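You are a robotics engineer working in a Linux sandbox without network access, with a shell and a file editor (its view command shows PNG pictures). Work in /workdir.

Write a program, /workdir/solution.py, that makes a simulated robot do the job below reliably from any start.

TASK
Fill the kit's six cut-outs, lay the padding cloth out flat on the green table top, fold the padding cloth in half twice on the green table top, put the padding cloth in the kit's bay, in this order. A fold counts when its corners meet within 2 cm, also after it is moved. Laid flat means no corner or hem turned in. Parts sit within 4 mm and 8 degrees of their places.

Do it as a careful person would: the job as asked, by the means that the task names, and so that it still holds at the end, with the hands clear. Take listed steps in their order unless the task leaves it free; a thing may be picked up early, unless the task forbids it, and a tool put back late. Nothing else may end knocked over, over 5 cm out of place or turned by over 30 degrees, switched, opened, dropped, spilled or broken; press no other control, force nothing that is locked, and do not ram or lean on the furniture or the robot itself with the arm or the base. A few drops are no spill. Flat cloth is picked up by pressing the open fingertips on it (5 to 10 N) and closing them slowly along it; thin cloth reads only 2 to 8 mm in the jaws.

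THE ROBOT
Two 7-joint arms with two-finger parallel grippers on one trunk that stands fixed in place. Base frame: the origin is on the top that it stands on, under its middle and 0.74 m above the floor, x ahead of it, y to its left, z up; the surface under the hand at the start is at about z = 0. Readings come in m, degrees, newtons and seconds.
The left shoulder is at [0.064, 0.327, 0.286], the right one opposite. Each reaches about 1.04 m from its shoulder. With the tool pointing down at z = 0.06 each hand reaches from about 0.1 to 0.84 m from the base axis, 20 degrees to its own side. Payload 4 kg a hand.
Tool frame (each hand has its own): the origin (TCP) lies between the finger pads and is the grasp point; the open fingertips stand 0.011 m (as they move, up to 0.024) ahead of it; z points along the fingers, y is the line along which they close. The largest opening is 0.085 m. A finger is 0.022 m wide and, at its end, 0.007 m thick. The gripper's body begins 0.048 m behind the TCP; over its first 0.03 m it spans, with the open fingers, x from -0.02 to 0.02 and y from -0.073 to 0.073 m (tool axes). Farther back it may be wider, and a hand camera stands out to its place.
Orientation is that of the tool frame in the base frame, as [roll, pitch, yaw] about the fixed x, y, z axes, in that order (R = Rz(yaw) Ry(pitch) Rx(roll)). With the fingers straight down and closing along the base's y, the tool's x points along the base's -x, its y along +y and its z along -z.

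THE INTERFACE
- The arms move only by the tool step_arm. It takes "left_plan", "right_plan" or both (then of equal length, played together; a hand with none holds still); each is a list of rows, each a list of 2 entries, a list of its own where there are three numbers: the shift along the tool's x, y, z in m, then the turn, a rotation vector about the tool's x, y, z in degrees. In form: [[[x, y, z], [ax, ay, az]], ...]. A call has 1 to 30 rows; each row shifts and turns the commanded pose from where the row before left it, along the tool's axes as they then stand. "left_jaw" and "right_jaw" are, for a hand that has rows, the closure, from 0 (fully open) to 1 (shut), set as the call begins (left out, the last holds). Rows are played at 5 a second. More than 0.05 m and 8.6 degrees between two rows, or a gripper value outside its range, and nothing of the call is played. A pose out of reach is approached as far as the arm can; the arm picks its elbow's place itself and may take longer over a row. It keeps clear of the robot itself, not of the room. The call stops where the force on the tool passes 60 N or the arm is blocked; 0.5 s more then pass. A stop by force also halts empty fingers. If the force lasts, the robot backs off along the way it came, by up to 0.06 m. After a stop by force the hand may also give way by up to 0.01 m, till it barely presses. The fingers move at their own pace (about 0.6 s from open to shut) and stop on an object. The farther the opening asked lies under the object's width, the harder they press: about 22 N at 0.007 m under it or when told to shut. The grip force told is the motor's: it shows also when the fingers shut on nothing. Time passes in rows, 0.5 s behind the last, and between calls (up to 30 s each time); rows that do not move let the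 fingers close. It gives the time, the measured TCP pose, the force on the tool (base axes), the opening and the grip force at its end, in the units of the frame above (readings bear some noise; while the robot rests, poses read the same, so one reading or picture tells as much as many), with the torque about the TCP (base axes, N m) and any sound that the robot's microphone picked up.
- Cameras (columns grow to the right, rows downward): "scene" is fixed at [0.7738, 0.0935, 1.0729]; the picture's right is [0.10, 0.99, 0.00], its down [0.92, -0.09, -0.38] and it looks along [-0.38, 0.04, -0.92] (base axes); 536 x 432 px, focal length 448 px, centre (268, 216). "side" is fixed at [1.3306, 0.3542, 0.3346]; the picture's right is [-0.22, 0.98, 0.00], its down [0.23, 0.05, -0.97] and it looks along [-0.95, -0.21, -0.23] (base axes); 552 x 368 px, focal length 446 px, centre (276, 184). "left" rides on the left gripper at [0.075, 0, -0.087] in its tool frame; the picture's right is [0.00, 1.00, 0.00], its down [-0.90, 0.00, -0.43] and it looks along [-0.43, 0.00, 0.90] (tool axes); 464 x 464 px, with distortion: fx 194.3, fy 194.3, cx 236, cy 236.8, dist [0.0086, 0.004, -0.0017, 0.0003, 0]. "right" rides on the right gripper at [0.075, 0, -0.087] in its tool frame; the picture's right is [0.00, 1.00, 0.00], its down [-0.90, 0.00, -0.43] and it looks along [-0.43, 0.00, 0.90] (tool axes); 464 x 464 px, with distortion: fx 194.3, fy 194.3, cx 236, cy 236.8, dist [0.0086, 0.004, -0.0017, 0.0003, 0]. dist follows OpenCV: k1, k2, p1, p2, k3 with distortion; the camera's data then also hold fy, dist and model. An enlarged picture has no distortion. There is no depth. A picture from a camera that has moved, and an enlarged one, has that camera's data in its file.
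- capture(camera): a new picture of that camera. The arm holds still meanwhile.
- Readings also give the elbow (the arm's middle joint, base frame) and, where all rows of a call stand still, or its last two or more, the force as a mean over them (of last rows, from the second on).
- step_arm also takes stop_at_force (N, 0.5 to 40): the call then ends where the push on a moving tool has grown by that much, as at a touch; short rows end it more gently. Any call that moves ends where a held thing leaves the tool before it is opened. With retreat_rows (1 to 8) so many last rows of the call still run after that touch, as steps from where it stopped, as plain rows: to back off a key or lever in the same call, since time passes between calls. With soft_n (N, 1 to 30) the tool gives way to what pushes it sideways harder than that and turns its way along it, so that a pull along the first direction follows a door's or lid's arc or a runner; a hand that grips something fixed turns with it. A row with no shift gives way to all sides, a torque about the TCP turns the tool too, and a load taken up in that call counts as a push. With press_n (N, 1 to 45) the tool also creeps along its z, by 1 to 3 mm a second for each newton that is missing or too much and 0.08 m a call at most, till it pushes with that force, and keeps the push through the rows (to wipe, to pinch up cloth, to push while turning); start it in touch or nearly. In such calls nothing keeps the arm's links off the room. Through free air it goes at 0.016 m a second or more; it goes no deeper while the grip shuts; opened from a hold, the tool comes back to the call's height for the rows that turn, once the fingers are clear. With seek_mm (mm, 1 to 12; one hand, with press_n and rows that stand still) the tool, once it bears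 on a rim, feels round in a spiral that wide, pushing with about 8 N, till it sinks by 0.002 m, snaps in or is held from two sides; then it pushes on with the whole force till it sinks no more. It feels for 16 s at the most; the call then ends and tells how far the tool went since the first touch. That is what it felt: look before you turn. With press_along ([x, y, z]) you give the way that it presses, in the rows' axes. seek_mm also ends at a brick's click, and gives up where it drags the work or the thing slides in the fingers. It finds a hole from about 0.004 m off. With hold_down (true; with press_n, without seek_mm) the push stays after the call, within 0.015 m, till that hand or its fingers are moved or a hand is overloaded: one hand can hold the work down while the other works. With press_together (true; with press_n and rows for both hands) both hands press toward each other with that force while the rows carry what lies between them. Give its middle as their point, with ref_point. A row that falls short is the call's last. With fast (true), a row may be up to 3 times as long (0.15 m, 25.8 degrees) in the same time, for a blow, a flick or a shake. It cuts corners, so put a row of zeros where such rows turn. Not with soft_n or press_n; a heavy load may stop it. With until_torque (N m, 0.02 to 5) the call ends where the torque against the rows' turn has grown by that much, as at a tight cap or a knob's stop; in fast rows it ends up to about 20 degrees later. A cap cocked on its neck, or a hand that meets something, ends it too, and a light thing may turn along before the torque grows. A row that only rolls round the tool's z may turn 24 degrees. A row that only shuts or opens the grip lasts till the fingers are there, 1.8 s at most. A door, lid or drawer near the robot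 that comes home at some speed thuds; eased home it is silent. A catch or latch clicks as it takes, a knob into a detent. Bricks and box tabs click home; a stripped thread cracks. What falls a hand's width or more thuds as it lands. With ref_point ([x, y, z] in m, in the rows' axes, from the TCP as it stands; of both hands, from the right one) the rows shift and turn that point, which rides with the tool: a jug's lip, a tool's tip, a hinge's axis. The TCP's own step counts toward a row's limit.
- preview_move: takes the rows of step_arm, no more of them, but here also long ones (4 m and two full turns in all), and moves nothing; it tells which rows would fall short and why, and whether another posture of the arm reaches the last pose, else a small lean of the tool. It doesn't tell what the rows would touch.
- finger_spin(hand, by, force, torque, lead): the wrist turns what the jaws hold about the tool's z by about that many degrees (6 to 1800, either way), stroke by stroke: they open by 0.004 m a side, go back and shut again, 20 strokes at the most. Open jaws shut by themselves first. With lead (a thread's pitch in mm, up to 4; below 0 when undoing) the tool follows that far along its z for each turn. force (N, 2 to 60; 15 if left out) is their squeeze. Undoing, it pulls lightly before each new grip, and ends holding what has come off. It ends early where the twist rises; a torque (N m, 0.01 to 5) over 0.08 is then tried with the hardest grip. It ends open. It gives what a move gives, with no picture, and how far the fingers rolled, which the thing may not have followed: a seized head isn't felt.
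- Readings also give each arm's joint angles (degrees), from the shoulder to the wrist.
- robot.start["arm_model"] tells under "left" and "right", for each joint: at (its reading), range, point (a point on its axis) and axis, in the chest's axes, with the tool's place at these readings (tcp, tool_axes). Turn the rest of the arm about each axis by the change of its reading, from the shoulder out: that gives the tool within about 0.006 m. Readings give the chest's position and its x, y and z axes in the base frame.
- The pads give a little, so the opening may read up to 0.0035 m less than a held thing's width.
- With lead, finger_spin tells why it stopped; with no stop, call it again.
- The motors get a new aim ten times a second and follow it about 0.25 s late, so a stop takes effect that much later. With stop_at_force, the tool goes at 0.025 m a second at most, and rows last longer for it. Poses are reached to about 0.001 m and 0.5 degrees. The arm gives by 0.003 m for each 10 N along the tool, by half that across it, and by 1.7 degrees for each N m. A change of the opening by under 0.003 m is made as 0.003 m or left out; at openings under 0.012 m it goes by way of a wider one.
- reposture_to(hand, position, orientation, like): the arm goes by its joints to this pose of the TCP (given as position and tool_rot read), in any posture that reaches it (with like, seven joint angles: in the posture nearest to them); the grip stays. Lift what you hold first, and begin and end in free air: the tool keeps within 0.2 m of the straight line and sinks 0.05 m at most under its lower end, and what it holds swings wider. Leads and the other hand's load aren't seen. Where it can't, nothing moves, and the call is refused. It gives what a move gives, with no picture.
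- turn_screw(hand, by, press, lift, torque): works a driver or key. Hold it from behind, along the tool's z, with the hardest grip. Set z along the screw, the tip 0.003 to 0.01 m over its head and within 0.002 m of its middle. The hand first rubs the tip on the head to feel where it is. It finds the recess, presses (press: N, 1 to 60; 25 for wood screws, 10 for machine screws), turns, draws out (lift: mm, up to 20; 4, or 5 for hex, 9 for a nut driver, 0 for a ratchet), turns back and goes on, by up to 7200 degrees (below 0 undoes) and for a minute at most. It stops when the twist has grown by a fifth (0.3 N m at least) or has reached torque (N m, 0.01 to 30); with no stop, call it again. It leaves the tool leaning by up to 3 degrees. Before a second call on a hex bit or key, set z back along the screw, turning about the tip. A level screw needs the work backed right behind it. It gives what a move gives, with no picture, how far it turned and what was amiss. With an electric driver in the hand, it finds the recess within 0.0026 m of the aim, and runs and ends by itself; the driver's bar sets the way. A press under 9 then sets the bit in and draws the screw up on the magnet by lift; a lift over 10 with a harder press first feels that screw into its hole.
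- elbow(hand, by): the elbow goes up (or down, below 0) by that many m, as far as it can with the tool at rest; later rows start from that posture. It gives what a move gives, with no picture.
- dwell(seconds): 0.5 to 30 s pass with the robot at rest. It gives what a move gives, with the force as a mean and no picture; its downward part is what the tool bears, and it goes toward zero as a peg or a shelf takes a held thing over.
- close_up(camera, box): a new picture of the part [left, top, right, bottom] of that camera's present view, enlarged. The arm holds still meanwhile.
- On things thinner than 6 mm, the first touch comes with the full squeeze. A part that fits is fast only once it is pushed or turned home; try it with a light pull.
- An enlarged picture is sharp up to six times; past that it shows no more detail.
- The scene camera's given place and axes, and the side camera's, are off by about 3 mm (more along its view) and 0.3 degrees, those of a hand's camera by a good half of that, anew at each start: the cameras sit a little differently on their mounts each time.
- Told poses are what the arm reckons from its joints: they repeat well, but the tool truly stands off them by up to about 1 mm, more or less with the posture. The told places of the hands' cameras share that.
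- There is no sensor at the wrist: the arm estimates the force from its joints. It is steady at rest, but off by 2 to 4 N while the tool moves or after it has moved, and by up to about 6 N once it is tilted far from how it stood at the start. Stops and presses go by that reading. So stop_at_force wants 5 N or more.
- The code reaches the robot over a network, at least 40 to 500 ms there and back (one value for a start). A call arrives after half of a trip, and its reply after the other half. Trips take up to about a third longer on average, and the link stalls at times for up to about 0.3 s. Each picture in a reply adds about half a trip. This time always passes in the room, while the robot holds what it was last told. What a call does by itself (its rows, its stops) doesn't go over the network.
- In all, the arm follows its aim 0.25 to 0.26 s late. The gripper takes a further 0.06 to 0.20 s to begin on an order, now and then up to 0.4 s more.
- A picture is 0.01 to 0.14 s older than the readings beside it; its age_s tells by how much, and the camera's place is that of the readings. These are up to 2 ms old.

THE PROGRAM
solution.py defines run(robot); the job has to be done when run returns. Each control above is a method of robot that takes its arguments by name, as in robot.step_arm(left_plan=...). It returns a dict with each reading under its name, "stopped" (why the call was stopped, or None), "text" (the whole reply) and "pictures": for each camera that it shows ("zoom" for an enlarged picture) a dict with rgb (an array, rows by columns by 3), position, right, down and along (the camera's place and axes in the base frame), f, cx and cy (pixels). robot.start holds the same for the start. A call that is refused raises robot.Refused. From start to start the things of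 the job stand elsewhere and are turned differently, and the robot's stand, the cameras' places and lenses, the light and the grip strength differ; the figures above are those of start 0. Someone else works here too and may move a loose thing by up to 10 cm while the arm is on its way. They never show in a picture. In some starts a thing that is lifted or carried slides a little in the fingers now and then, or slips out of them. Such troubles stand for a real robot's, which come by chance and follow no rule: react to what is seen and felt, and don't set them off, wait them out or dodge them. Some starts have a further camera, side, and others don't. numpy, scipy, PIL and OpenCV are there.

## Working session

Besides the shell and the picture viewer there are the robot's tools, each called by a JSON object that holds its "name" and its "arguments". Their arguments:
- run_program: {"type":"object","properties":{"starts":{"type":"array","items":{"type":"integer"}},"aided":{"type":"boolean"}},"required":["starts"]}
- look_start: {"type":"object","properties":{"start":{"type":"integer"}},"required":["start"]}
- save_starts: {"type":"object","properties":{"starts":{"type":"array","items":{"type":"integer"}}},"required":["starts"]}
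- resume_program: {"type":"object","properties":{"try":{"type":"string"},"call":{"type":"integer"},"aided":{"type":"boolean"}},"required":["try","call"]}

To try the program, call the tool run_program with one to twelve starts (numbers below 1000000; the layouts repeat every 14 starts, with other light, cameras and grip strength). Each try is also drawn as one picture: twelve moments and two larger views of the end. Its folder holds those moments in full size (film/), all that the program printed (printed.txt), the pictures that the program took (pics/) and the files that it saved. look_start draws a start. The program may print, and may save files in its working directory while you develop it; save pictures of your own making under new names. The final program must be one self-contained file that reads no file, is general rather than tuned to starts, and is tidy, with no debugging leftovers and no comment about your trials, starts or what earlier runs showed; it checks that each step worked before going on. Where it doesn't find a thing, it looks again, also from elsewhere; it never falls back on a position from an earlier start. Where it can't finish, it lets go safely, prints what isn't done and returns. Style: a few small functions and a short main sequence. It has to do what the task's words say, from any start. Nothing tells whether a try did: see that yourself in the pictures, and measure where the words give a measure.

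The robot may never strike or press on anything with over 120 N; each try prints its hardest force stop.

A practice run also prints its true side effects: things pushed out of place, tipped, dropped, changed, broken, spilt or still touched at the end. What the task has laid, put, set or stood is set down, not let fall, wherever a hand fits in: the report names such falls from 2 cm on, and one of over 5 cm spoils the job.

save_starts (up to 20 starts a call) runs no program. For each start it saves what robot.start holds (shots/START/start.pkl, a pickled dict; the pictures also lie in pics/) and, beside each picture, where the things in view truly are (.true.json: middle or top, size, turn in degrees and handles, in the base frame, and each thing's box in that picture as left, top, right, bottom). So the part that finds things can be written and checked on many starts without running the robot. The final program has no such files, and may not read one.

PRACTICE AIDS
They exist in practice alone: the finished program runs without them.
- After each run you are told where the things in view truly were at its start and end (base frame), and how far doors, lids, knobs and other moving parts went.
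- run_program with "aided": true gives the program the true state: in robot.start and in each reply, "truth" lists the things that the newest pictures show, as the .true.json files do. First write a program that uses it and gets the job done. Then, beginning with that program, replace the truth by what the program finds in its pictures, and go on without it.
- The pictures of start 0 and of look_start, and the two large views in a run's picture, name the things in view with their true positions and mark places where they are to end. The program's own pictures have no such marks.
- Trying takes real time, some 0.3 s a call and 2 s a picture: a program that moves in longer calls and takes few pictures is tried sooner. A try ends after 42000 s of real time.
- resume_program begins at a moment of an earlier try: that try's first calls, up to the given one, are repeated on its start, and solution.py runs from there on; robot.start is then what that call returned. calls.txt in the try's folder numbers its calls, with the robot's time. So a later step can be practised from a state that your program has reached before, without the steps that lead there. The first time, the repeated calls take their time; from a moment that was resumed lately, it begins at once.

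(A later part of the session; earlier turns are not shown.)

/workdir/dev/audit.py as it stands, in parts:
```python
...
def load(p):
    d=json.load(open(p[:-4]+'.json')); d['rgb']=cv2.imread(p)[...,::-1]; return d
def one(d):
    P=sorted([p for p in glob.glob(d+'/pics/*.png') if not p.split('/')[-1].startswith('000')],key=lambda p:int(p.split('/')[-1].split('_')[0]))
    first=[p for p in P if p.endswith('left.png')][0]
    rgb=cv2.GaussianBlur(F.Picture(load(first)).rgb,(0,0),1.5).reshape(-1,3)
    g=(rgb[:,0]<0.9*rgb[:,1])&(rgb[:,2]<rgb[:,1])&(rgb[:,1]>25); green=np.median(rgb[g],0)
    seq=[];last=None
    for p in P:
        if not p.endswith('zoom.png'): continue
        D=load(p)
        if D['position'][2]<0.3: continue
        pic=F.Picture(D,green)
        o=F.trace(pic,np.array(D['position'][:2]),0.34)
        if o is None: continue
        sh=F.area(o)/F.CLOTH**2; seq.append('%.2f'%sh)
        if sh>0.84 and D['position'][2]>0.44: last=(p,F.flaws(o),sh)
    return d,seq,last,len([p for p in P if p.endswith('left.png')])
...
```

{"name": "run_program", "arguments": {"starts": [80,89,91,92,93,95,96,97,98,99,100,101]}}

```text
start 80: the program ran to its end; ended at 1231 s after 624 calls; force stops 0; side effects: none; picture: runs/131_start80/film.png
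truly, at the start (base frame, m): lashing coil middle [0.393, 0.048, 0.013], turned -27.0 degrees; small cam buckle middle [0.545, 0.123, 0.01], turned 92.0 degrees; edge guard middle [0.252, -0.107, 0.018], turned -47.0 degrees; lashing coil middle [0.171, 0.151, 0.013], turned -49.0 degrees; small cam buckle middle [0.336, 0.121, 0.01], turned -166.0 degrees; edge guard middle [0.43, 0.223, 0.018], turned -177.0 degrees; padding cloth middle [0.152, -0.123, 0.023], its own corners [[0.11, -0.205, 0.009], [0.194, -0.164, 0.001], [0.25, -0.079, 0.03], [0.088, -0.075, 0.003]], 22% lying open; green table top top [0.276, 0.163, 0.0], turned 45.0 degrees; kit's bay top [0.54, 0.365, 0.004], turned 45.0 degrees; leaflet middle [0.359, 0.525, 0.133], turned 47.0 degrees; kit tray middle [0.594, 0.311, 0.012], turned 45.0 degrees
truly, at the end (base frame, m): lashing coil middle [0.646, 0.165, 0.029], turned -41.0 degrees; small cam buckle middle [0.649, 0.264, 0.026], turned 44.0 degrees; edge guard middle [0.697, 0.313, 0.034], turned 44.0 degrees; lashing coil middle [0.598, 0.213, 0.029], turned -50.0 degrees; small cam buckle middle [0.697, 0.216, 0.026], turned 45.0 degrees; edge guard middle [0.745, 0.264, 0.034], turned 45.0 degrees; padding cloth middle [0.539, 0.367, 0.008], its own corners [[0.433, 0.367, 0.005], [0.434, 0.367, 0.016], [0.434, 0.366, 0.014], [0.436, 0.364, 0.012]], 24% lying open; green table top top [0.276, 0.163, 0.0], turned 45.0 degrees; kit's bay top [0.54, 0.365, 0.004], turned 45.0 degrees; leaflet middle [0.359, 0.525, 0.133], turned 47.0 degrees; kit tray middle [0.594, 0.311, 0.012], turned 45.0 degrees

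start 89: the program ran to its end; ended at 983 s after 520 calls; force stops 0; side effects: none; picture: runs/131_start89/film.png
truly, at the start (base frame, m): lashing coil middle [0.341, -0.062, 0.013], turned -38.0 degrees; small cam buckle middle [0.601, 0.069, 0.01], turned -159.0 degrees; edge guard middle [0.186, 0.062, 0.018], turned -162.0 degrees; lashing coil middle [0.351, 0.047, 0.013], turned -44.0 degrees; small cam buckle middle [0.403, 0.187, 0.01], turned -38.0 degrees; edge guard middle [0.447, 0.035, 0.018], turned 69.0 degrees; padding cloth middle [0.12, -0.141, 0.019], its own corners [[0.095, -0.249, 0.005], [0.162, -0.186, 0.002], [0.2, -0.114, 0.001], [0.063, -0.093, 0.001]], 23% lying open; green table top top [0.276, 0.163, 0.0], turned 45.0 degrees; kit's bay top [0.54, 0.365, 0.004], turned 45.0 degrees; leaflet middle [0.346, 0.546, 0.133], turned 43.0 degrees; kit tray middle [0.594, 0.311, 0.012], turned 45.0 degrees
truly, at the end (base frame, m): lashing coil middle [0.599, 0.214, 0.029], turned -38.0 degrees; small cam buckle middle [0.65, 0.264, 0.026], turned 45.0 degrees; edge guard middle [0.696, 0.312, 0.034], turned 45.0 degrees; lashing coil middle [0.646, 0.166, 0.029], turned -44.0 degrees; small cam buckle middle [0.698, 0.216, 0.026], turned 45.0 degrees; edge guard middle [0.745, 0.266, 0.034], turned 45.0 degrees; padding cloth middle [0.538, 0.362, 0.008], its own corners [[0.434, 0.363, 0.005], [0.434, 0.365, 0.015], [0.429, 0.366, 0.014], [0.436, 0.362, 0.011]], 27% lying open; green table top top [0.276, 0.163, 0.0], turned 45.0 degrees; kit's bay top [0.54, 0.365, 0.004], turned 45.0 degrees; leaflet middle [0.346, 0.546, 0.133], turned 43.0 degrees; kit tray middle [0.594, 0.311, 0.012], turned 45.0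 degrees

start 91: the program ran to its end; ended at 1041 s after 553 calls; force stops 0; side effects: none; picture: runs/131_start91/film.png
truly, at the start (base frame, m): lashing coil middle [0.572, 0.062, 0.013], turned 118.0 degrees; small cam buckle middle [0.273, 0.035, 0.01], turned -6.0 degrees; edge guard middle [0.44, 0.181, 0.018], turned 156.0 degrees; lashing coil middle [0.367, 0.122, 0.013], turned 69.0 degrees; small cam buckle middle [0.36, -0.013, 0.01], turned -59.0 degrees; edge guard middle [0.467, 0.093, 0.018], turned 22.0 degrees; padding cloth middle [0.186, -0.1, 0.019], its own corners [[0.198, -0.21, 0.009], [0.24, -0.13, 0.001], [0.261, -0.043, 0.001], [0.109, -0.061, 0.002]], 23% lying open; green table top top [0.276, 0.163, 0.0], turned 45.0 degrees; kit's bay top [0.54, 0.365, 0.004], turned 45.0 degrees; leaflet middle [0.293, 0.488, 0.133], turned 52.0 degrees; kit tray middle [0.594, 0.311, 0.012], turned 45.0 degrees
truly, at the end (base frame, m): lashing coil middle [0.647, 0.165, 0.029], turned 103.0 degrees; small cam buckle middle [0.649, 0.264, 0.026], turned 45.0 degrees; edge guard middle [0.745, 0.263, 0.034], turned 45.0 degrees; lashing coil middle [0.599, 0.214, 0.029], turned 54.0 degrees; small cam buckle middle [0.696, 0.216, 0.026], turned 45.0 degrees; edge guard middle [0.697, 0.313, 0.034], turned 45.0 degrees; padding cloth middle [0.527, 0.365, 0.008], its own corners [[0.421, 0.366, 0.016], [0.425, 0.378, 0.014], [0.423, 0.362, 0.005], [0.425, 0.361, 0.014]], 26% lying open; green table top top [0.276, 0.163, 0.0], turned 45.0 degrees; kit's bay top [0.54, 0.365, 0.004], turned 45.0 degrees; leaflet middle [0.302, 0.487, 0.133], turned 54.0 degrees; kit tray middle [0.594, 0.311, 0.012], turned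 45.0 degrees

start 92: the program ran to its end; ended at 1056 s after 513 calls; force stops 0; side effects: none; picture: runs/131_start92/film.png
truly, at the start (base frame, m): lashing coil middle [0.463, 0.028, 0.013], turned 35.0 degrees; small cam buckle middle [0.4, 0.174, 0.01], turned -170.0 degrees; edge guard middle [0.5, 0.13, 0.018], turned -56.0 degrees; lashing coil middle [0.373, 0.075, 0.013], turned 145.0 degrees; small cam buckle middle [0.381, -0.042, 0.01], turned 111.0 degrees; edge guard middle [0.583, 0.091, 0.018], turned -56.0 degrees; padding cloth middle [0.136, -0.145, 0.019], its own corners [[0.139, -0.246, 0.006], [0.188, -0.146, 0.001], [0.203, -0.087, 0.012], [0.084, -0.097, 0.001]], 20% lying open; green table top top [0.276, 0.163, 0.0], turned 45.0 degrees; kit's bay top [0.54, 0.365, 0.004], turned 45.0 degrees; leaflet middle [0.317, 0.495, 0.133], turned 45.0 degrees; kit tray middle [0.594, 0.311, 0.012], turned 45.0 degrees
truly, at the end (base frame, m): lashing coil middle [0.646, 0.166, 0.029], turned 18.0 degrees; small cam buckle middle [0.649, 0.264, 0.026], turned 45.0 degrees; edge guard middle [0.698, 0.312, 0.034], turned 45.0 degrees; lashing coil middle [0.599, 0.215, 0.029], turned 130.0 degrees; small cam buckle middle [0.698, 0.216, 0.026], turned 45.0 degrees; edge guard middle [0.746, 0.264, 0.034], turned 45.0 degrees; padding cloth middle [0.54, 0.365, 0.008], its own corners [[0.435, 0.371, 0.005], [0.435, 0.359, 0.005], [0.435, 0.363, 0.01], [0.436, 0.364, 0.013]], 25% lying open; green table top top [0.276, 0.163, 0.0], turned 45.0 degrees; kit's bay top [0.54, 0.365, 0.004], turned 45.0 degrees; leaflet middle [0.317, 0.495, 0.133], turned 45.0 degrees; kit tray middle [0.594, 0.311, 0.012],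 turned 45.0 degrees

start 93: the program ran to its end; ended at 1308 s after 683 calls; force stops 0; side effects: none; picture: runs/131_start93/film.png
truly, at the start (base frame, m): lashing coil middle [0.503, 0.079, 0.013], turned 40.0 degrees; small cam buckle middle [0.311, 0.114, 0.01], turned 154.0 degrees; edge guard middle [0.472, -0.031, 0.018], turned 153.0 degrees; lashing coil middle [0.284, 0.01, 0.013], turned 104.0 degrees; small cam buckle middle [0.399, -0.109, 0.01], turned -139.0 degrees; edge guard middle [0.481, 0.172, 0.018], turned 38.0 degrees; padding cloth middle [0.162, -0.167, 0.019], its own corners [[0.137, -0.269, 0.006], [0.202, -0.201, 0.001], [0.242, -0.104, 0.001], [0.064, -0.124, 0.001]], 25% lying open; green table top top [0.276, 0.163, 0.0], turned 45.0 degrees; kit's bay top [0.54, 0.365, 0.004], turned 45.0 degrees; leaflet middle [0.318, 0.511, 0.133], turned 49.0 degrees; kit tray middle [0.594, 0.311, 0.012], turned 45.0 degrees
truly, at the end (base frame, m): lashing coil middle [0.646, 0.165, 0.029], turned 25.0 degrees; small cam buckle middle [0.649, 0.265, 0.026], turned 45.0 degrees; edge guard middle [0.698, 0.313, 0.034], turned 45.0 degrees; lashing coil middle [0.599, 0.213, 0.029], turned 107.0 degrees; small cam buckle middle [0.698, 0.217, 0.026], turned 45.0 degrees; edge guard middle [0.747, 0.264, 0.034], turned 45.0 degrees; padding cloth middle [0.526, 0.365, 0.008], its own corners [[0.421, 0.365, 0.017], [0.424, 0.371, 0.015], [0.426, 0.359, 0.005], [0.422, 0.364, 0.015]], 25% lying open; green table top top [0.276, 0.163, 0.0], turned 45.0 degrees; kit's bay top [0.54, 0.365, 0.004], turned 45.0 degrees; leaflet middle [0.318, 0.511, 0.133], turned 49.0 degrees; kit tray middle [0.594, 0.311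, 0.012], turned 45.0 degrees

start 95: the program ran to its end; ended at 767 s after 412 calls; force stops 0; side effects: none; picture: runs/131_start95/film.png
truly, at the start (base frame, m): lashing coil middle [0.246, 0.091, 0.013], turned 80.0 degrees; small cam buckle middle [0.455, 0.005, 0.01], turned 135.0 degrees; edge guard middle [0.54, 0.036, 0.018], turned -78.0 degrees; lashing coil middle [0.375, -0.053, 0.013], turned 147.0 degrees; small cam buckle middle [0.366, 0.195, 0.01], turned -148.0 degrees; edge guard middle [0.381, 0.11, 0.018], turned -94.0 degrees; padding cloth middle [0.171, -0.168, 0.019], its own corners [[0.145, -0.265, 0.006], [0.213, -0.205, 0.001], [0.249, -0.128, 0.004], [0.098, -0.116, 0.002]], 23% lying open; green table top top [0.276, 0.163, 0.0], turned 45.0 degrees; kit's bay top [0.54, 0.365, 0.004], turned 45.0 degrees; leaflet middle [0.354, 0.518, 0.133], turned 44.0 degrees; kit tray middle [0.594, 0.311, 0.012], turned 45.0 degrees
truly, at the end (base frame, m): lashing coil middle [0.599, 0.214, 0.029], turned 94.0 degrees; small cam buckle middle [0.648, 0.265, 0.026], turned 45.0 degrees; edge guard middle [0.745, 0.265, 0.034], turned 45.0 degrees; lashing coil middle [0.647, 0.167, 0.029], turned 147.0 degrees; small cam buckle middle [0.698, 0.217, 0.026], turned 45.0 degrees; edge guard middle [0.698, 0.314, 0.034], turned 45.0 degrees; padding cloth middle [0.536, 0.365, 0.008], its own corners [[0.429, 0.363, 0.009], [0.434, 0.36, 0.005], [0.431, 0.361, 0.006], [0.429, 0.362, 0.008]], 26% lying open; green table top top [0.276, 0.163, 0.0], turned 45.0 degrees; kit's bay top [0.54, 0.365, 0.004], turned 45.0 degrees; leaflet middle [0.354, 0.518, 0.133], turned 44.0 degrees; kit tray middle [0.594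, 0.311, 0.012], turned 45.0 degrees

start 96: the program ran to its end; ended at 3285 s after 1644 calls; force stops 0; side effects: none; picture: runs/131_start96/film.png
truly, at the start (base frame, m): lashing coil middle [0.582, 0.028, 0.013], turned 34.0 degrees; small cam buckle middle [0.339, 0.238, 0.01], turned -117.0 degrees; edge guard middle [0.484, 0.17, 0.018], turned 58.0 degrees; lashing coil middle [0.416, 0.09, 0.013], turned 34.0 degrees; small cam buckle middle [0.385, -0.038, 0.01], turned 72.0 degrees; edge guard middle [0.272, 0.083, 0.018], turned -133.0 degrees; padding cloth middle [0.204, -0.084, 0.022], its own corners [[0.136, -0.167, 0.007], [0.233, -0.132, 0.001], [0.299, -0.092, 0.001], [0.157, -0.015, 0.001]], 21% lying open; green table top top [0.276, 0.163, 0.0], turned 45.0 degrees; kit's bay top [0.54, 0.365, 0.004], turned 45.0 degrees; leaflet middle [0.382, 0.562, 0.133], turned 41.0 degrees; kit tray middle [0.594, 0.311, 0.012], turned 45.0 degrees
truly, at the end (base frame, m): lashing coil middle [0.645, 0.165, 0.029], turned 18.0 degrees; small cam buckle middle [0.697, 0.217, 0.026], turned 46.0 degrees; edge guard middle [0.745, 0.264, 0.034], turned 45.0 degrees; lashing coil middle [0.599, 0.213, 0.029], turned 19.0 degrees; small cam buckle middle [0.649, 0.264, 0.026], turned 45.0 degrees; edge guard middle [0.698, 0.312, 0.034], turned 45.0 degrees; padding cloth middle [0.542, 0.366, 0.008], its own corners [[0.438, 0.36, 0.007], [0.441, 0.363, 0.005], [0.436, 0.363, 0.014], [0.436, 0.362, 0.008]], 26% lying open; green table top top [0.276, 0.163, 0.0], turned 45.0 degrees; kit's bay top [0.54, 0.365, 0.004], turned 45.0 degrees; leaflet middle [0.382, 0.562, 0.133], turned 41.0 degrees; kit tray middle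 [0.594, 0.311, 0.012], turned 45.0 degrees

start 97: the program ran to its end; ended at 1414 s after 688 calls; force stops 0; side effects: none; picture: runs/131_start97/film.png
truly, at the start (base frame, m): lashing coil middle [0.233, 0.25, 0.013], turned -151.0 degrees; small cam buckle middle [0.475, 0.165, 0.01], turned -175.0 degrees; edge guard middle [0.552, 0.05, 0.018], turned -114.0 degrees; lashing coil middle [0.566, 0.281, 0.013], turned -61.0 degrees; small cam buckle middle [0.467, 0.052, 0.01], turned -164.0 degrees; edge guard middle [0.382, 0.096, 0.018], turned -41.0 degrees; padding cloth middle [0.441, -0.08, 0.024], its own corners [[0.484, -0.185, 0.005], [0.497, -0.083, 0.001], [0.475, 0.017, 0.001], [0.378, -0.087, 0.001]], 20% lying open; green table top top [0.28, 0.21, 0.0], turned 90.0 degrees; kit's bay top [0.324, 0.54, 0.004], turned 90.0 degrees; kit tray middle [0.4, 0.54, 0.012], turned 90.0 degrees; leaflet middle [0.09, 0.625, 0.133], turned 93.0 degrees
truly, at the end (base frame, m): lashing coil middle [0.472, 0.474, 0.029], turned -102.0 degrees; small cam buckle middle [0.473, 0.545, 0.026], turned 90.0 degrees; edge guard middle [0.54, 0.613, 0.034], turned 90.0 degrees; lashing coil middle [0.54, 0.473, 0.029], turned -61.0 degrees; small cam buckle middle [0.541, 0.545, 0.026], turned 90.0 degrees; edge guard middle [0.473, 0.614, 0.034], turned 90.0 degrees; padding cloth middle [0.323, 0.538, 0.008], its own corners [[0.248, 0.465, 0.005], [0.253, 0.465, 0.014], [0.256, 0.459, 0.016], [0.257, 0.462, 0.014]], 26% lying open; green table top top [0.28, 0.21, 0.0], turned 90.0 degrees; kit's bay top [0.324, 0.54, 0.004], turned 90.0 degrees; kit tray middle [0.4, 0.54, 0.012], turned 90.0 degrees

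start 98: the program ran to its end; ended at 1428 s after 729 calls; force stops 0; side effects: none; picture: runs/131_start98/film.png
truly, at the start (base frame, m): lashing coil middle [0.396, -0.081, 0.013], turned -134.0 degrees; small cam buckle middle [0.424, 0.202, 0.01], turned -72.0 degrees; edge guard middle [0.487, 0.15, 0.018], turned -156.0 degrees; lashing coil middle [0.497, -0.009, 0.013], turned 40.0 degrees; small cam buckle middle [0.368, 0.095, 0.01], turned 47.0 degrees; edge guard middle [0.283, 0.094, 0.018], turned -145.0 degrees; padding cloth middle [0.198, -0.143, 0.019], its own corners [[0.172, -0.244, 0.007], [0.242, -0.173, 0.002], [0.282, -0.114, 0.001], [0.143, -0.092, 0.002]], 21% lying open; green table top top [0.276, 0.163, 0.0], turned 45.0 degrees; kit's bay top [0.54, 0.365, 0.004], turned 45.0 degrees; leaflet middle [0.362, 0.521, 0.133], turned 42.0 degrees; kit tray middle [0.594, 0.311, 0.012], turned 45.0 degrees
truly, at the end (base frame, m): lashing coil middle [0.598, 0.214, 0.029], turned -134.0 degrees; small cam buckle middle [0.65, 0.264, 0.026], turned 45.0 degrees; edge guard middle [0.745, 0.263, 0.034], turned 45.0 degrees; lashing coil middle [0.645, 0.165, 0.029], turned 25.0 degrees; small cam buckle middle [0.696, 0.217, 0.026], turned 46.0 degrees; edge guard middle [0.697, 0.312, 0.034], turned 45.0 degrees; padding cloth middle [0.536, 0.365, 0.008], its own corners [[0.433, 0.362, 0.005], [0.431, 0.36, 0.006], [0.428, 0.363, 0.007], [0.438, 0.373, 0.013]], 25% lying open; green table top top [0.276, 0.163, 0.0], turned 45.0 degrees; kit's bay top [0.54, 0.365, 0.004], turned 45.0 degrees; leaflet middle [0.362, 0.521, 0.133], turned 42.0 degrees; kit tray middle [0.594, 0.311, 0.012], turned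 45.0 degrees

start 99: the program ran to its end; ended at 2609 s after 1262 calls; force stops 0; side effects: none; picture: runs/131_start99/film.png
truly, at the start (base frame, m): lashing coil middle [0.487, 0.115, 0.013], turned -172.0 degrees; small cam buckle middle [0.365, 0.107, 0.01], turned 15.0 degrees; edge guard middle [0.468, -0.074, 0.018], turned -124.0 degrees; lashing coil middle [0.368, 0.233, 0.013], turned 60.0 degrees; small cam buckle middle [0.398, 0.024, 0.01], turned 176.0 degrees; edge guard middle [0.591, 0.073, 0.018], turned -91.0 degrees; padding cloth middle [0.121, -0.167, 0.022], its own corners [[0.09, -0.264, 0.007], [0.153, -0.201, 0.002], [0.199, -0.129, 0.001], [0.06, -0.129, 0.001]], 19% lying open; green table top top [0.276, 0.163, 0.0], turned 45.0 degrees; kit's bay top [0.54, 0.365, 0.004], turned 45.0 degrees; leaflet middle [0.342, 0.508, 0.133], turned 50.0 degrees; kit tray middle [0.594, 0.311, 0.012], turned 45.0 degrees
truly, at the end (base frame, m): lashing coil middle [0.598, 0.213, 0.029], turned 159.0 degrees; small cam buckle middle [0.65, 0.265, 0.026], turned 45.0 degrees; edge guard middle [0.697, 0.313, 0.034], turned 45.0 degrees; lashing coil middle [0.646, 0.167, 0.029], turned 34.0 degrees; small cam buckle middle [0.697, 0.217, 0.026], turned 45.0 degrees; edge guard middle [0.746, 0.265, 0.034], turned 45.0 degrees; padding cloth middle [0.538, 0.365, 0.008], its own corners [[0.433, 0.36, 0.008], [0.435, 0.368, 0.005], [0.435, 0.36, 0.02], [0.433, 0.36, 0.01]], 26% lying open; green table top top [0.276, 0.163, 0.0], turned 45.0 degrees; kit's bay top [0.54, 0.365, 0.004], turned 45.0 degrees; leaflet middle [0.342, 0.508, 0.133], turned 50.0 degrees; kit tray middle [0.594, 0.311, 0.012],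 turned 45.0 degrees

start 100: the program ran to its end; ended at 13949 s after 6026 calls; force stops 0; side effects: none; picture: runs/131_start100/film.png
truly, at the start (base frame, m): lashing coil middle [0.272, -0.099, 0.013], turned 132.0 degrees; small cam buckle middle [0.404, 0.258, 0.01], turned -103.0 degrees; edge guard middle [0.597, 0.06, 0.018], turned 175.0 degrees; lashing coil middle [0.449, 0.038, 0.013], turned 61.0 degrees; small cam buckle middle [0.395, 0.136, 0.01], turned -174.0 degrees; edge guard middle [0.478, -0.057, 0.018], turned -68.0 degrees; padding cloth middle [0.146, -0.069, 0.023], its own corners [[0.087, -0.166, 0.008], [0.177, -0.104, 0.009], [0.257, -0.032, 0.001], [0.088, -0.024, 0.001]], 24% lying open; green table top top [0.276, 0.163, 0.0], turned 45.0 degrees; kit's bay top [0.54, 0.365, 0.004], turned 45.0 degrees; leaflet middle [0.322, 0.477, 0.133], turned 43.0 degrees; kit tray middle [0.594, 0.311, 0.012], turned 45.0 degrees
truly, at the end (base frame, m): lashing coil middle [0.599, 0.214, 0.029], turned 147.0 degrees; small cam buckle middle [0.65, 0.264, 0.026], turned 45.0 degrees; edge guard middle [0.746, 0.265, 0.034], turned 45.0 degrees; lashing coil middle [0.648, 0.166, 0.029], turned 46.0 degrees; small cam buckle middle [0.698, 0.216, 0.026], turned 45.0 degrees; edge guard middle [0.698, 0.312, 0.034], turned 45.0 degrees; padding cloth middle [0.339, 0.08, 0.003], its own corners [[0.316, 0.298, 0.005], [0.132, 0.079, 0.001], [0.347, -0.134, 0.009], [0.527, 0.091, 0.022]], 92% lying open; green table top top [0.276, 0.163, 0.0], turned 45.0 degrees; kit's bay top [0.54, 0.365, 0.004], turned 45.0 degrees; leaflet middle [0.322, 0.477, 0.133], turned 43.0 degrees; kit tray middle [0.594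, 0.311, 0.012], turned 45.0 degrees
Stopped because the cloth could not be laid out flat. Not done: spreading, folding and packing the cloth.

start 101: the program ran to its end; ended at 2896 s after 1414 calls; force stops 0; side effects: none; picture: runs/131_start101/film.png
truly, at the start (base frame, m): lashing coil middle [0.368, 0.213, 0.013], turned -141.0 degrees; small cam buckle middle [0.326, 0.369, 0.01], turned 124.0 degrees; edge guard middle [0.485, 0.094, 0.018], turned -43.0 degrees; lashing coil middle [0.118, 0.136, 0.013], turned 160.0 degrees; small cam buckle middle [0.196, 0.33, 0.01], turned -97.0 degrees; edge guard middle [0.476, 0.227, 0.018], turned 156.0 degrees; padding cloth middle [0.261, -0.113, 0.018], its own corners [[0.325, -0.204, 0.004], [0.312, -0.101, 0.001], [0.286, -0.021, 0.001], [0.169, -0.121, 0.002]], 22% lying open; green table top top [0.18, 0.21, 0.0], turned 90.0 degrees; kit's bay top [0.224, 0.54, 0.004], turned 90.0 degrees; kit tray middle [0.3, 0.54, 0.012], turned 90.0 degrees
truly, at the end (base frame, m): lashing coil middle [0.44, 0.474, 0.029], turned -141.0 degrees; small cam buckle middle [0.44, 0.546, 0.026], turned 90.0 degrees; edge guard middle [0.371, 0.615, 0.034], turned 89.0 degrees; lashing coil middle [0.372, 0.475, 0.029], turned -156.0 degrees; small cam buckle middle [0.371, 0.546, 0.026], turned 90.0 degrees; edge guard middle [0.439, 0.614, 0.034], turned 90.0 degrees; padding cloth middle [0.226, 0.542, 0.008], its own corners [[0.154, 0.466, 0.01], [0.156, 0.465, 0.011], [0.153, 0.469, 0.021], [0.158, 0.466, 0.005]], 26% lying open; green table top top [0.18, 0.21, 0.0], turned 90.0 degrees; kit's bay top [0.224, 0.54, 0.004], turned 90.0 degrees; kit tray middle [0.3, 0.54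, 0.012], turned 90.0 degrees
```

```bash
cd /workdir; cmp solution.py dev/final_131.py && echo same; cd dev; python3 audit.py 131
```

```text
same
131_start100 views 11 flat: share 0.96 corner 30.7 hem 31.4
    0.23 0.26 0.17 0.24 0.37 0.62 0.62 0.97 0.98 0.97 0.88 0.90 0.90 0.90 1.00 0.54 0.46 0.53 0.33 0.31 0.35 0.33 0.38 0.62 0.96 1.00 1.00 1.02 1.02 1.03 0.52 0.46 0.54 0.54 0.19 0.11 0.25 0.49 0.49 1.01 1.01 1.00 0.85 0.86 0.80 0.86 0.88 0.86 0.99 0.99 0.98 0.99 0.42 0.53 0.97 1.00 1.02 0.52 0.46 0.51 0.28 0.28 0.28 0.27 0.22 0.31 0.55 0.54 0.21 0.37 0.37 0.39 0.49 0.49 0.80 0.72 0.31 0.37 0.54 0.53 1.00 1.00 1.02 0.53 0.47 0.52 0.28 0.27 0.19 0.24 0.58 0.57 0.96 0.97 0.97 0.98 0.99 1.01 0.84 0.85 0.98 1.00 1.00 1.02 1.02 1.00 0.76 0.77 0.77 0.99 1.01 0.52 0.46 0.53 0.28 0.28 0.10 0.19 0.48 0.47 0.74 0.88 0.90 0.88 0.88 0.90 0.92 0.92 0.93 0.95 0.95 0.95 0.87 0.88 0.99 1.00 1.01 1.02 1.03 1.01 1.01 1.01 1.02 1.01 0.99 0.99 1.00 1.00 1.02 0.55 0.46 0.49 0.49 0.48 0.36 0.45 0.45 0.99 0.99 1.00 0.55 0.45 0.52 0.28 0.28 0.15 0.16 0.42 0.55 0.96 0.96 0.95 0.94 0.80 0.82 0.82 0.97 0.95 0.95 0.97 0.97 0.98 0.97 0.76 0.77 0.77 0.91 0.93 0.93 0.95 0.95 0.95 0.95 0.93 0.92 0.93 0.93 0.91 0.89 0.90 0.92 0.94 0.36 0.54 0.54 0.85 0.84 0.82 0.92 0.92 0.92 0.93 0.93 0.95 0.95 0.94 0.95 0.80 0.80 0.81 0.91 0.93 0.96 0.97 0.97 0.98 0.98 0.95 0.79 0.79 0.79 0.95 0.18 0.24 0.47 0.47 0.90 0.94 0.92 0.81 0.83 0.85 0.94 0.81 0.84 0.84 0.94 0.95 0.96 0.81 0.81 0.83 0.95 0.97 0.96 0.75 0.75 0.76 0.78 0.21 0.26 0.53 0.53 0.89 0.87 0.78 0.79 0.79 0.95 0.94 0.97 0.97 0.98 0.97 0.94 0.96 0.84 0.85 0.85 0.96 0.94 0.97 0.94 0.93 0.95 0.96 0.97 0.81 0.82 0.82 0.94 0.91 0.16 0.26 0.49 0.49 0.82 0.95 0.95 0.95 0.93 0.94 0.96
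131_start101 views 19 flat: share 0.99 corner 9.0 hem 5.1
    0.22 0.22 0.22 0.19 0.33 0.50 0.49 0.49 0.34 0.41 0.50 0.42 0.35 0.17 0.31 0.54 0.54 0.51 0.18 0.27 0.35 0.35 0.21 0.33 0.43 0.90 0.91 0.92 0.92 0.93 0.94 0.95 0.96 0.97 0.97 0.97 0.96 0.97 0.97 0.58 0.57 0.51 0.51 0.48 0.25 0.27 0.57 0.97 0.97 0.97 0.99 0.99 0.97 0.84 0.95 0.96 0.97 0.96 0.98 0.99 0.59 0.75 0.51 0.26 0.26 0.26
131_start80 views 16 flat: share 1.00 corner 4.4 hem 4.0
    0.18 0.27 0.08 0.22 0.08 0.39 0.58 0.57 0.55 0.54 0.36 0.74 0.73 0.95 0.96 0.96 0.96 0.99 1.00 0.98 0.84 1.00 0.53 0.48 0.51 0.26 0.26 0.26
131_start89 views 13 flat: share 1.00 corner 6.4 hem 2.9
    0.13 0.25 0.03 0.22 0.11 0.29 0.52 0.51 0.96 0.96 0.96 0.98 0.98 0.99 1.00 0.56 0.49 0.51 0.26 0.26 0.26
131_start91 views 10 flat: share 1.02 corner 6.9 hem 4.8
    0.16 0.24 0.13 0.22 0.19 0.37 0.57 0.56 0.99 1.00 1.00 1.00 1.02 1.02 1.00 0.85 0.85 1.00 1.02 0.55 0.49 0.52 0.27 0.27 0.27
131_start92 views 15 flat: share 1.00 corner 4.8 hem 4.7
    0.09 0.21 0.19 0.23 0.33 0.37 0.36 0.41 0.52 0.97 0.98 0.99 1.00 0.53 0.48 0.51 0.27 0.27 0.26
131_start93 views 16 flat: share 1.01 corner 6.1 hem 6.3
    0.10 0.28 0.03 0.25 0.17 0.29 0.48 0.48 0.61 0.94 0.97 0.97 0.84 0.96 0.98 0.99 1.00 1.00 1.00 1.01 0.56 0.48 0.51 0.26 0.26 0.26
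131_start95 views 14 flat: share 0.99 corner 4.7 hem 5.3
    0.08 0.25 0.22 0.22 0.33 0.47 0.47 0.97 0.99 0.99 0.55 0.46 0.51 0.26 0.26 0.26
131_start96 views 11 flat: share 1.01 corner 7.9 hem 3.3
    0.20 0.24 0.18 0.21 0.25 0.55 0.54 0.98 0.98 0.99 1.00 1.00 1.00 1.00 0.51 0.48 0.51 0.27 0.27 0.12 0.23 0.60 0.60 0.84 0.28 0.46 0.46 0.94 0.95 0.96 0.97 0.99 0.99 0.99 0.99 0.85 0.85 0.85 0.92 0.96 0.99 0.98 0.99 1.00 1.01 0.99 0.99 1.00 0.99 1.00 1.01 0.53 0.47 0.52 0.52 0.48 0.15 0.42 0.54 0.53 0.97 0.99 0.99 1.00 1.00 0.99 0.97 0.98 0.98 0.96 0.85 0.99 0.98 0.98 0.99 0.99 1.01 1.01 0.54 0.48 0.52 0.27 0.26 0.27
131_start97 views 12 flat: share 1.00 corner 6.2 hem 5.6
    0.19 0.19 0.18 0.30 0.52 0.97 0.97 0.98 0.99 1.00 0.60 0.69 0.51 0.27 0.27 0.15 0.27 0.39 0.52 0.52 0.94 0.97 0.98 1.00 0.59 0.65 0.51 0.26 0.26 0.26
131_start98 views 11 flat: share 1.01 corner 7.1 hem 3.5
    0.10 0.21 0.09 0.20 0.27 0.48 0.48 0.97 0.97 0.98 0.51 0.47 0.51 0.51 0.49 0.14 0.26 0.63 0.91 0.91 0.91 0.91 0.92 0.92 0.92 0.96 0.97 0.99 1.00 1.01 0.54 0.47 0.51 0.26 0.26 0.26
131_start99 views 15 flat: share 0.99 corner 4.3 hem 5.6
    0.07 0.20 0.18 0.16 0.29 0.51 0.51 0.81 0.90 0.91 0.88 0.90 0.87 0.87 0.88 0.89 0.84 0.97 0.98 0.98 0.99 0.99 0.54 0.48 0.51 0.27 0.27 0.27 0.27 0.26 0.20 0.19 0.28 0.49 0.49 0.98 0.98 0.99 0.98 1.00 1.00 1.00 1.00 0.54 0.46 0.50 0.26 0.26 0.12 0.36 0.51 0.50 0.99 0.98 0.99 0.99 0.53 0.48 0.51 0.26 0.26 0.26
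```

View /workdir/dev/m5.png

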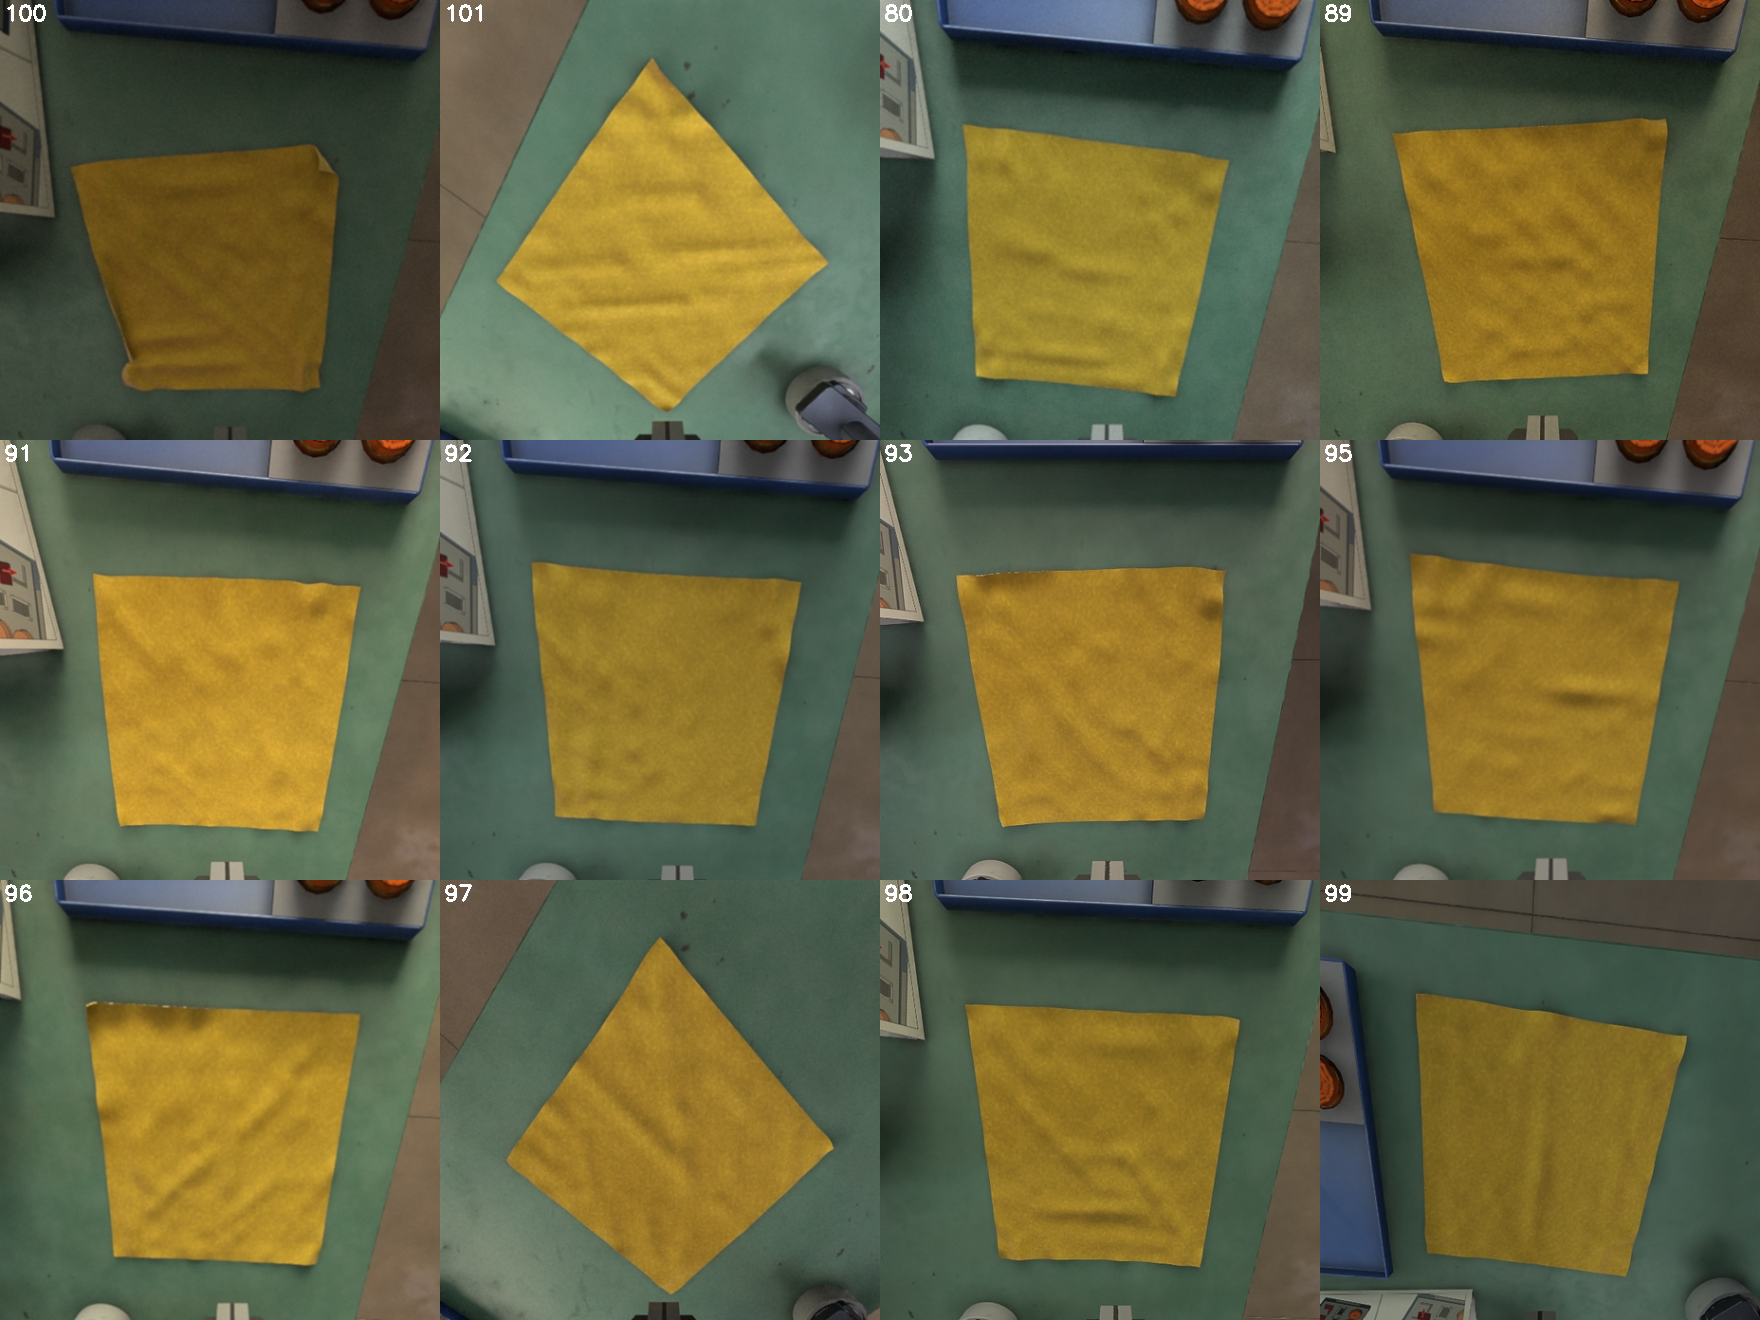

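View /workdir/runs/131_start100/film.png

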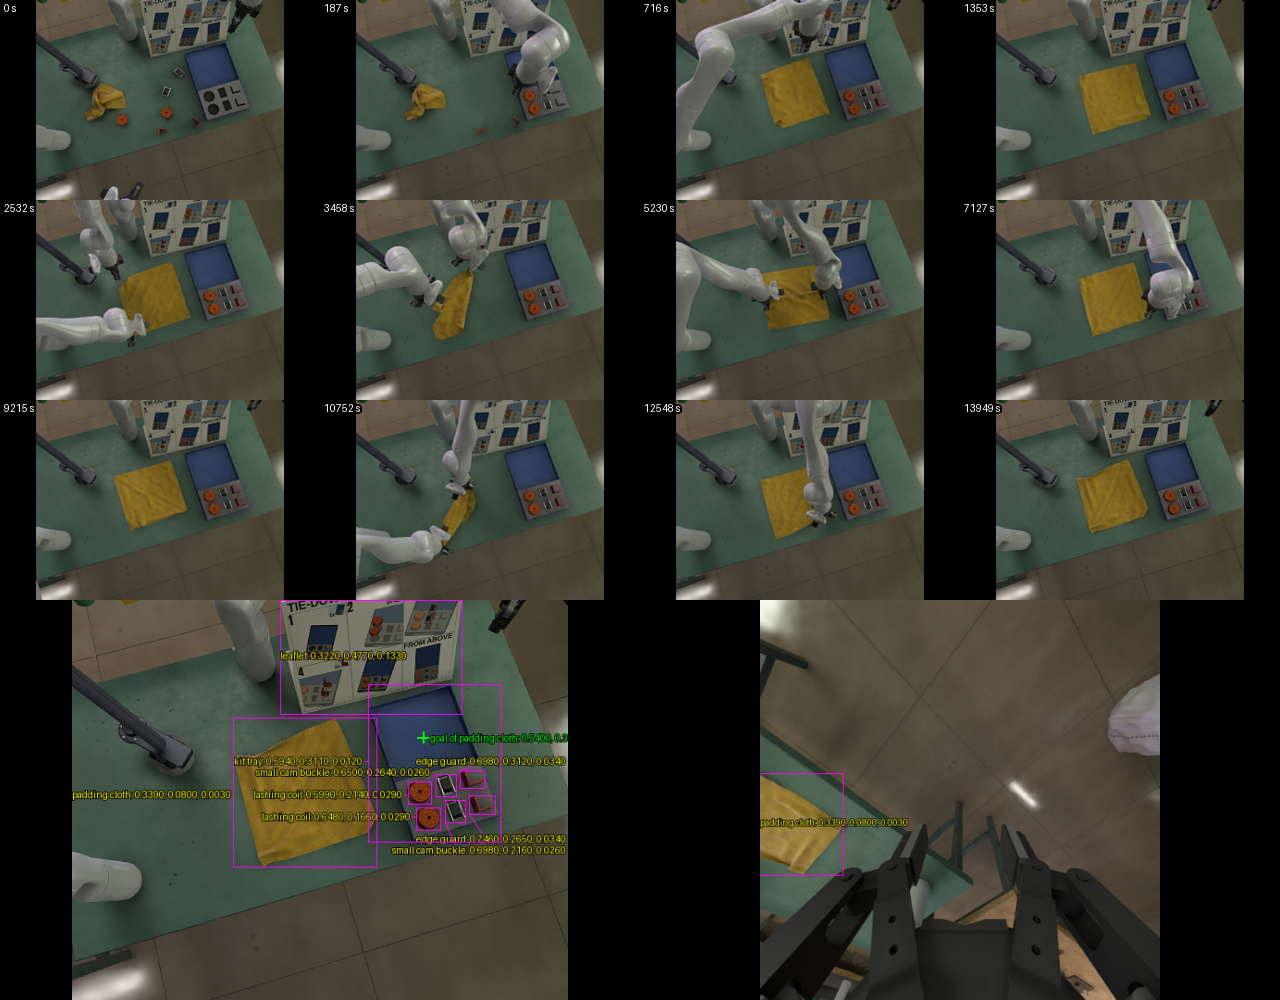

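```bash
cd /workdir/dev; cat > audit3.py <<'E'
from audit import *
import itertools
def pics(d): return sorted([p for p in glob.glob(d+'/pics/*.png') if not p.split('/')[-1].startswith('000')],key=lambda p:int(p.split('/')[-1].split('_')[0]))
Z=lambda p: json.load(open(p[:-4]+'.json'))['position'][2]
P=pics('/workdir/runs/131_start100'); z=[Z(p) for p in P]; T=[]
for i in range(len(P)-5):
    if z[i]>0.44 and all(0.37<z[i+k]<0.44 and P[i+k].endswith('zoom.png') for k in (1,2,3)):
        T.append(np.vstack([cv2.resize(cv2.imread(P[i+k]),(260,260),interpolation=cv2.INTER_AREA) for k in (3,4,5)]))
cv2.imwrite('m6.png',cv2.convertScaleAbs(np.hstack(T),alpha=1.4)); print(len(T))
rows=[]
for s in (80,89,91,92,93,95,96,97,98,99,100,101):
    P=pics('/workdir/runs/131_start%d'%s); end=next(i for i,p in enumerate(P) if p.endswith('zoom.png') and Z(p)>0.44)
    Q=[cv2.resize(cv2.imread(p),(60,60),interpolation=cv2.INTER_AREA) for p in P[:end] if p.endswith('zoom.png')][2:]
    print(s,len(Q),end='; '); cv2.putText(Q[0],str(s),(1,13),0,0.5,(255,255,255),2); Q+=[Q[0]*0]*(-len(Q)%32)
    rows+=[np.hstack(Q[i:i+32]) for i in range(0,len(Q),32)]
cv2.imwrite('m7.png',np.vstack(rows))
C={80:[[433,367,5],[434,367,16],[434,366,14],[436,364,12]],89:[[434,363,5],[434,365,15],[429,366,14],[436,362,11]],91:[[421,366,16],[425,378,14],[423,362,5],[425,361,14]],92:[[435,371,5],[435,359,5],[435,363,10],[436,364,13]],93:[[421,365,17],[424,371,15],[426,359,5],[422,364,15]],95:[[429,363,9],[434,360,5],[431,361,6],[429,362,8]],96:[[438,360,7],[441,363,5],[436,363,14],[436,362,8]],97:[[248,465,5],[253,465,14],[256,459,16],[257,462,14]],98:[[433,362,5],[431,360,6],[428,363,7],[438,373,13]],99:[[433,360,8],[435,368,5],[435,360,20],[433,360,10]],101:[[154,466,10],[156,465,11],[153,469,21],[158,466,5]]}
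print({s:round(float(max(np.linalg.norm(np.subtract(a,b)) for a,b in itertools.combinations(c,2))),1) for s,c in C.items()})
E
python3 audit3.py
```

```text
8
80 34; 89 34; 91 30; 92 40; 93 43; 95 33; 96 30; 97 33; 98 30; 99 33; 100 30; 101 42; {80: 11.0, 89: 10.7, 91: 18.5, 92: 12.0, 93: 15.7, 95: 7.1, 96: 10.3, 97: 14.9, 98: 16.3, 99: 17.0, 101: 17.0}
```

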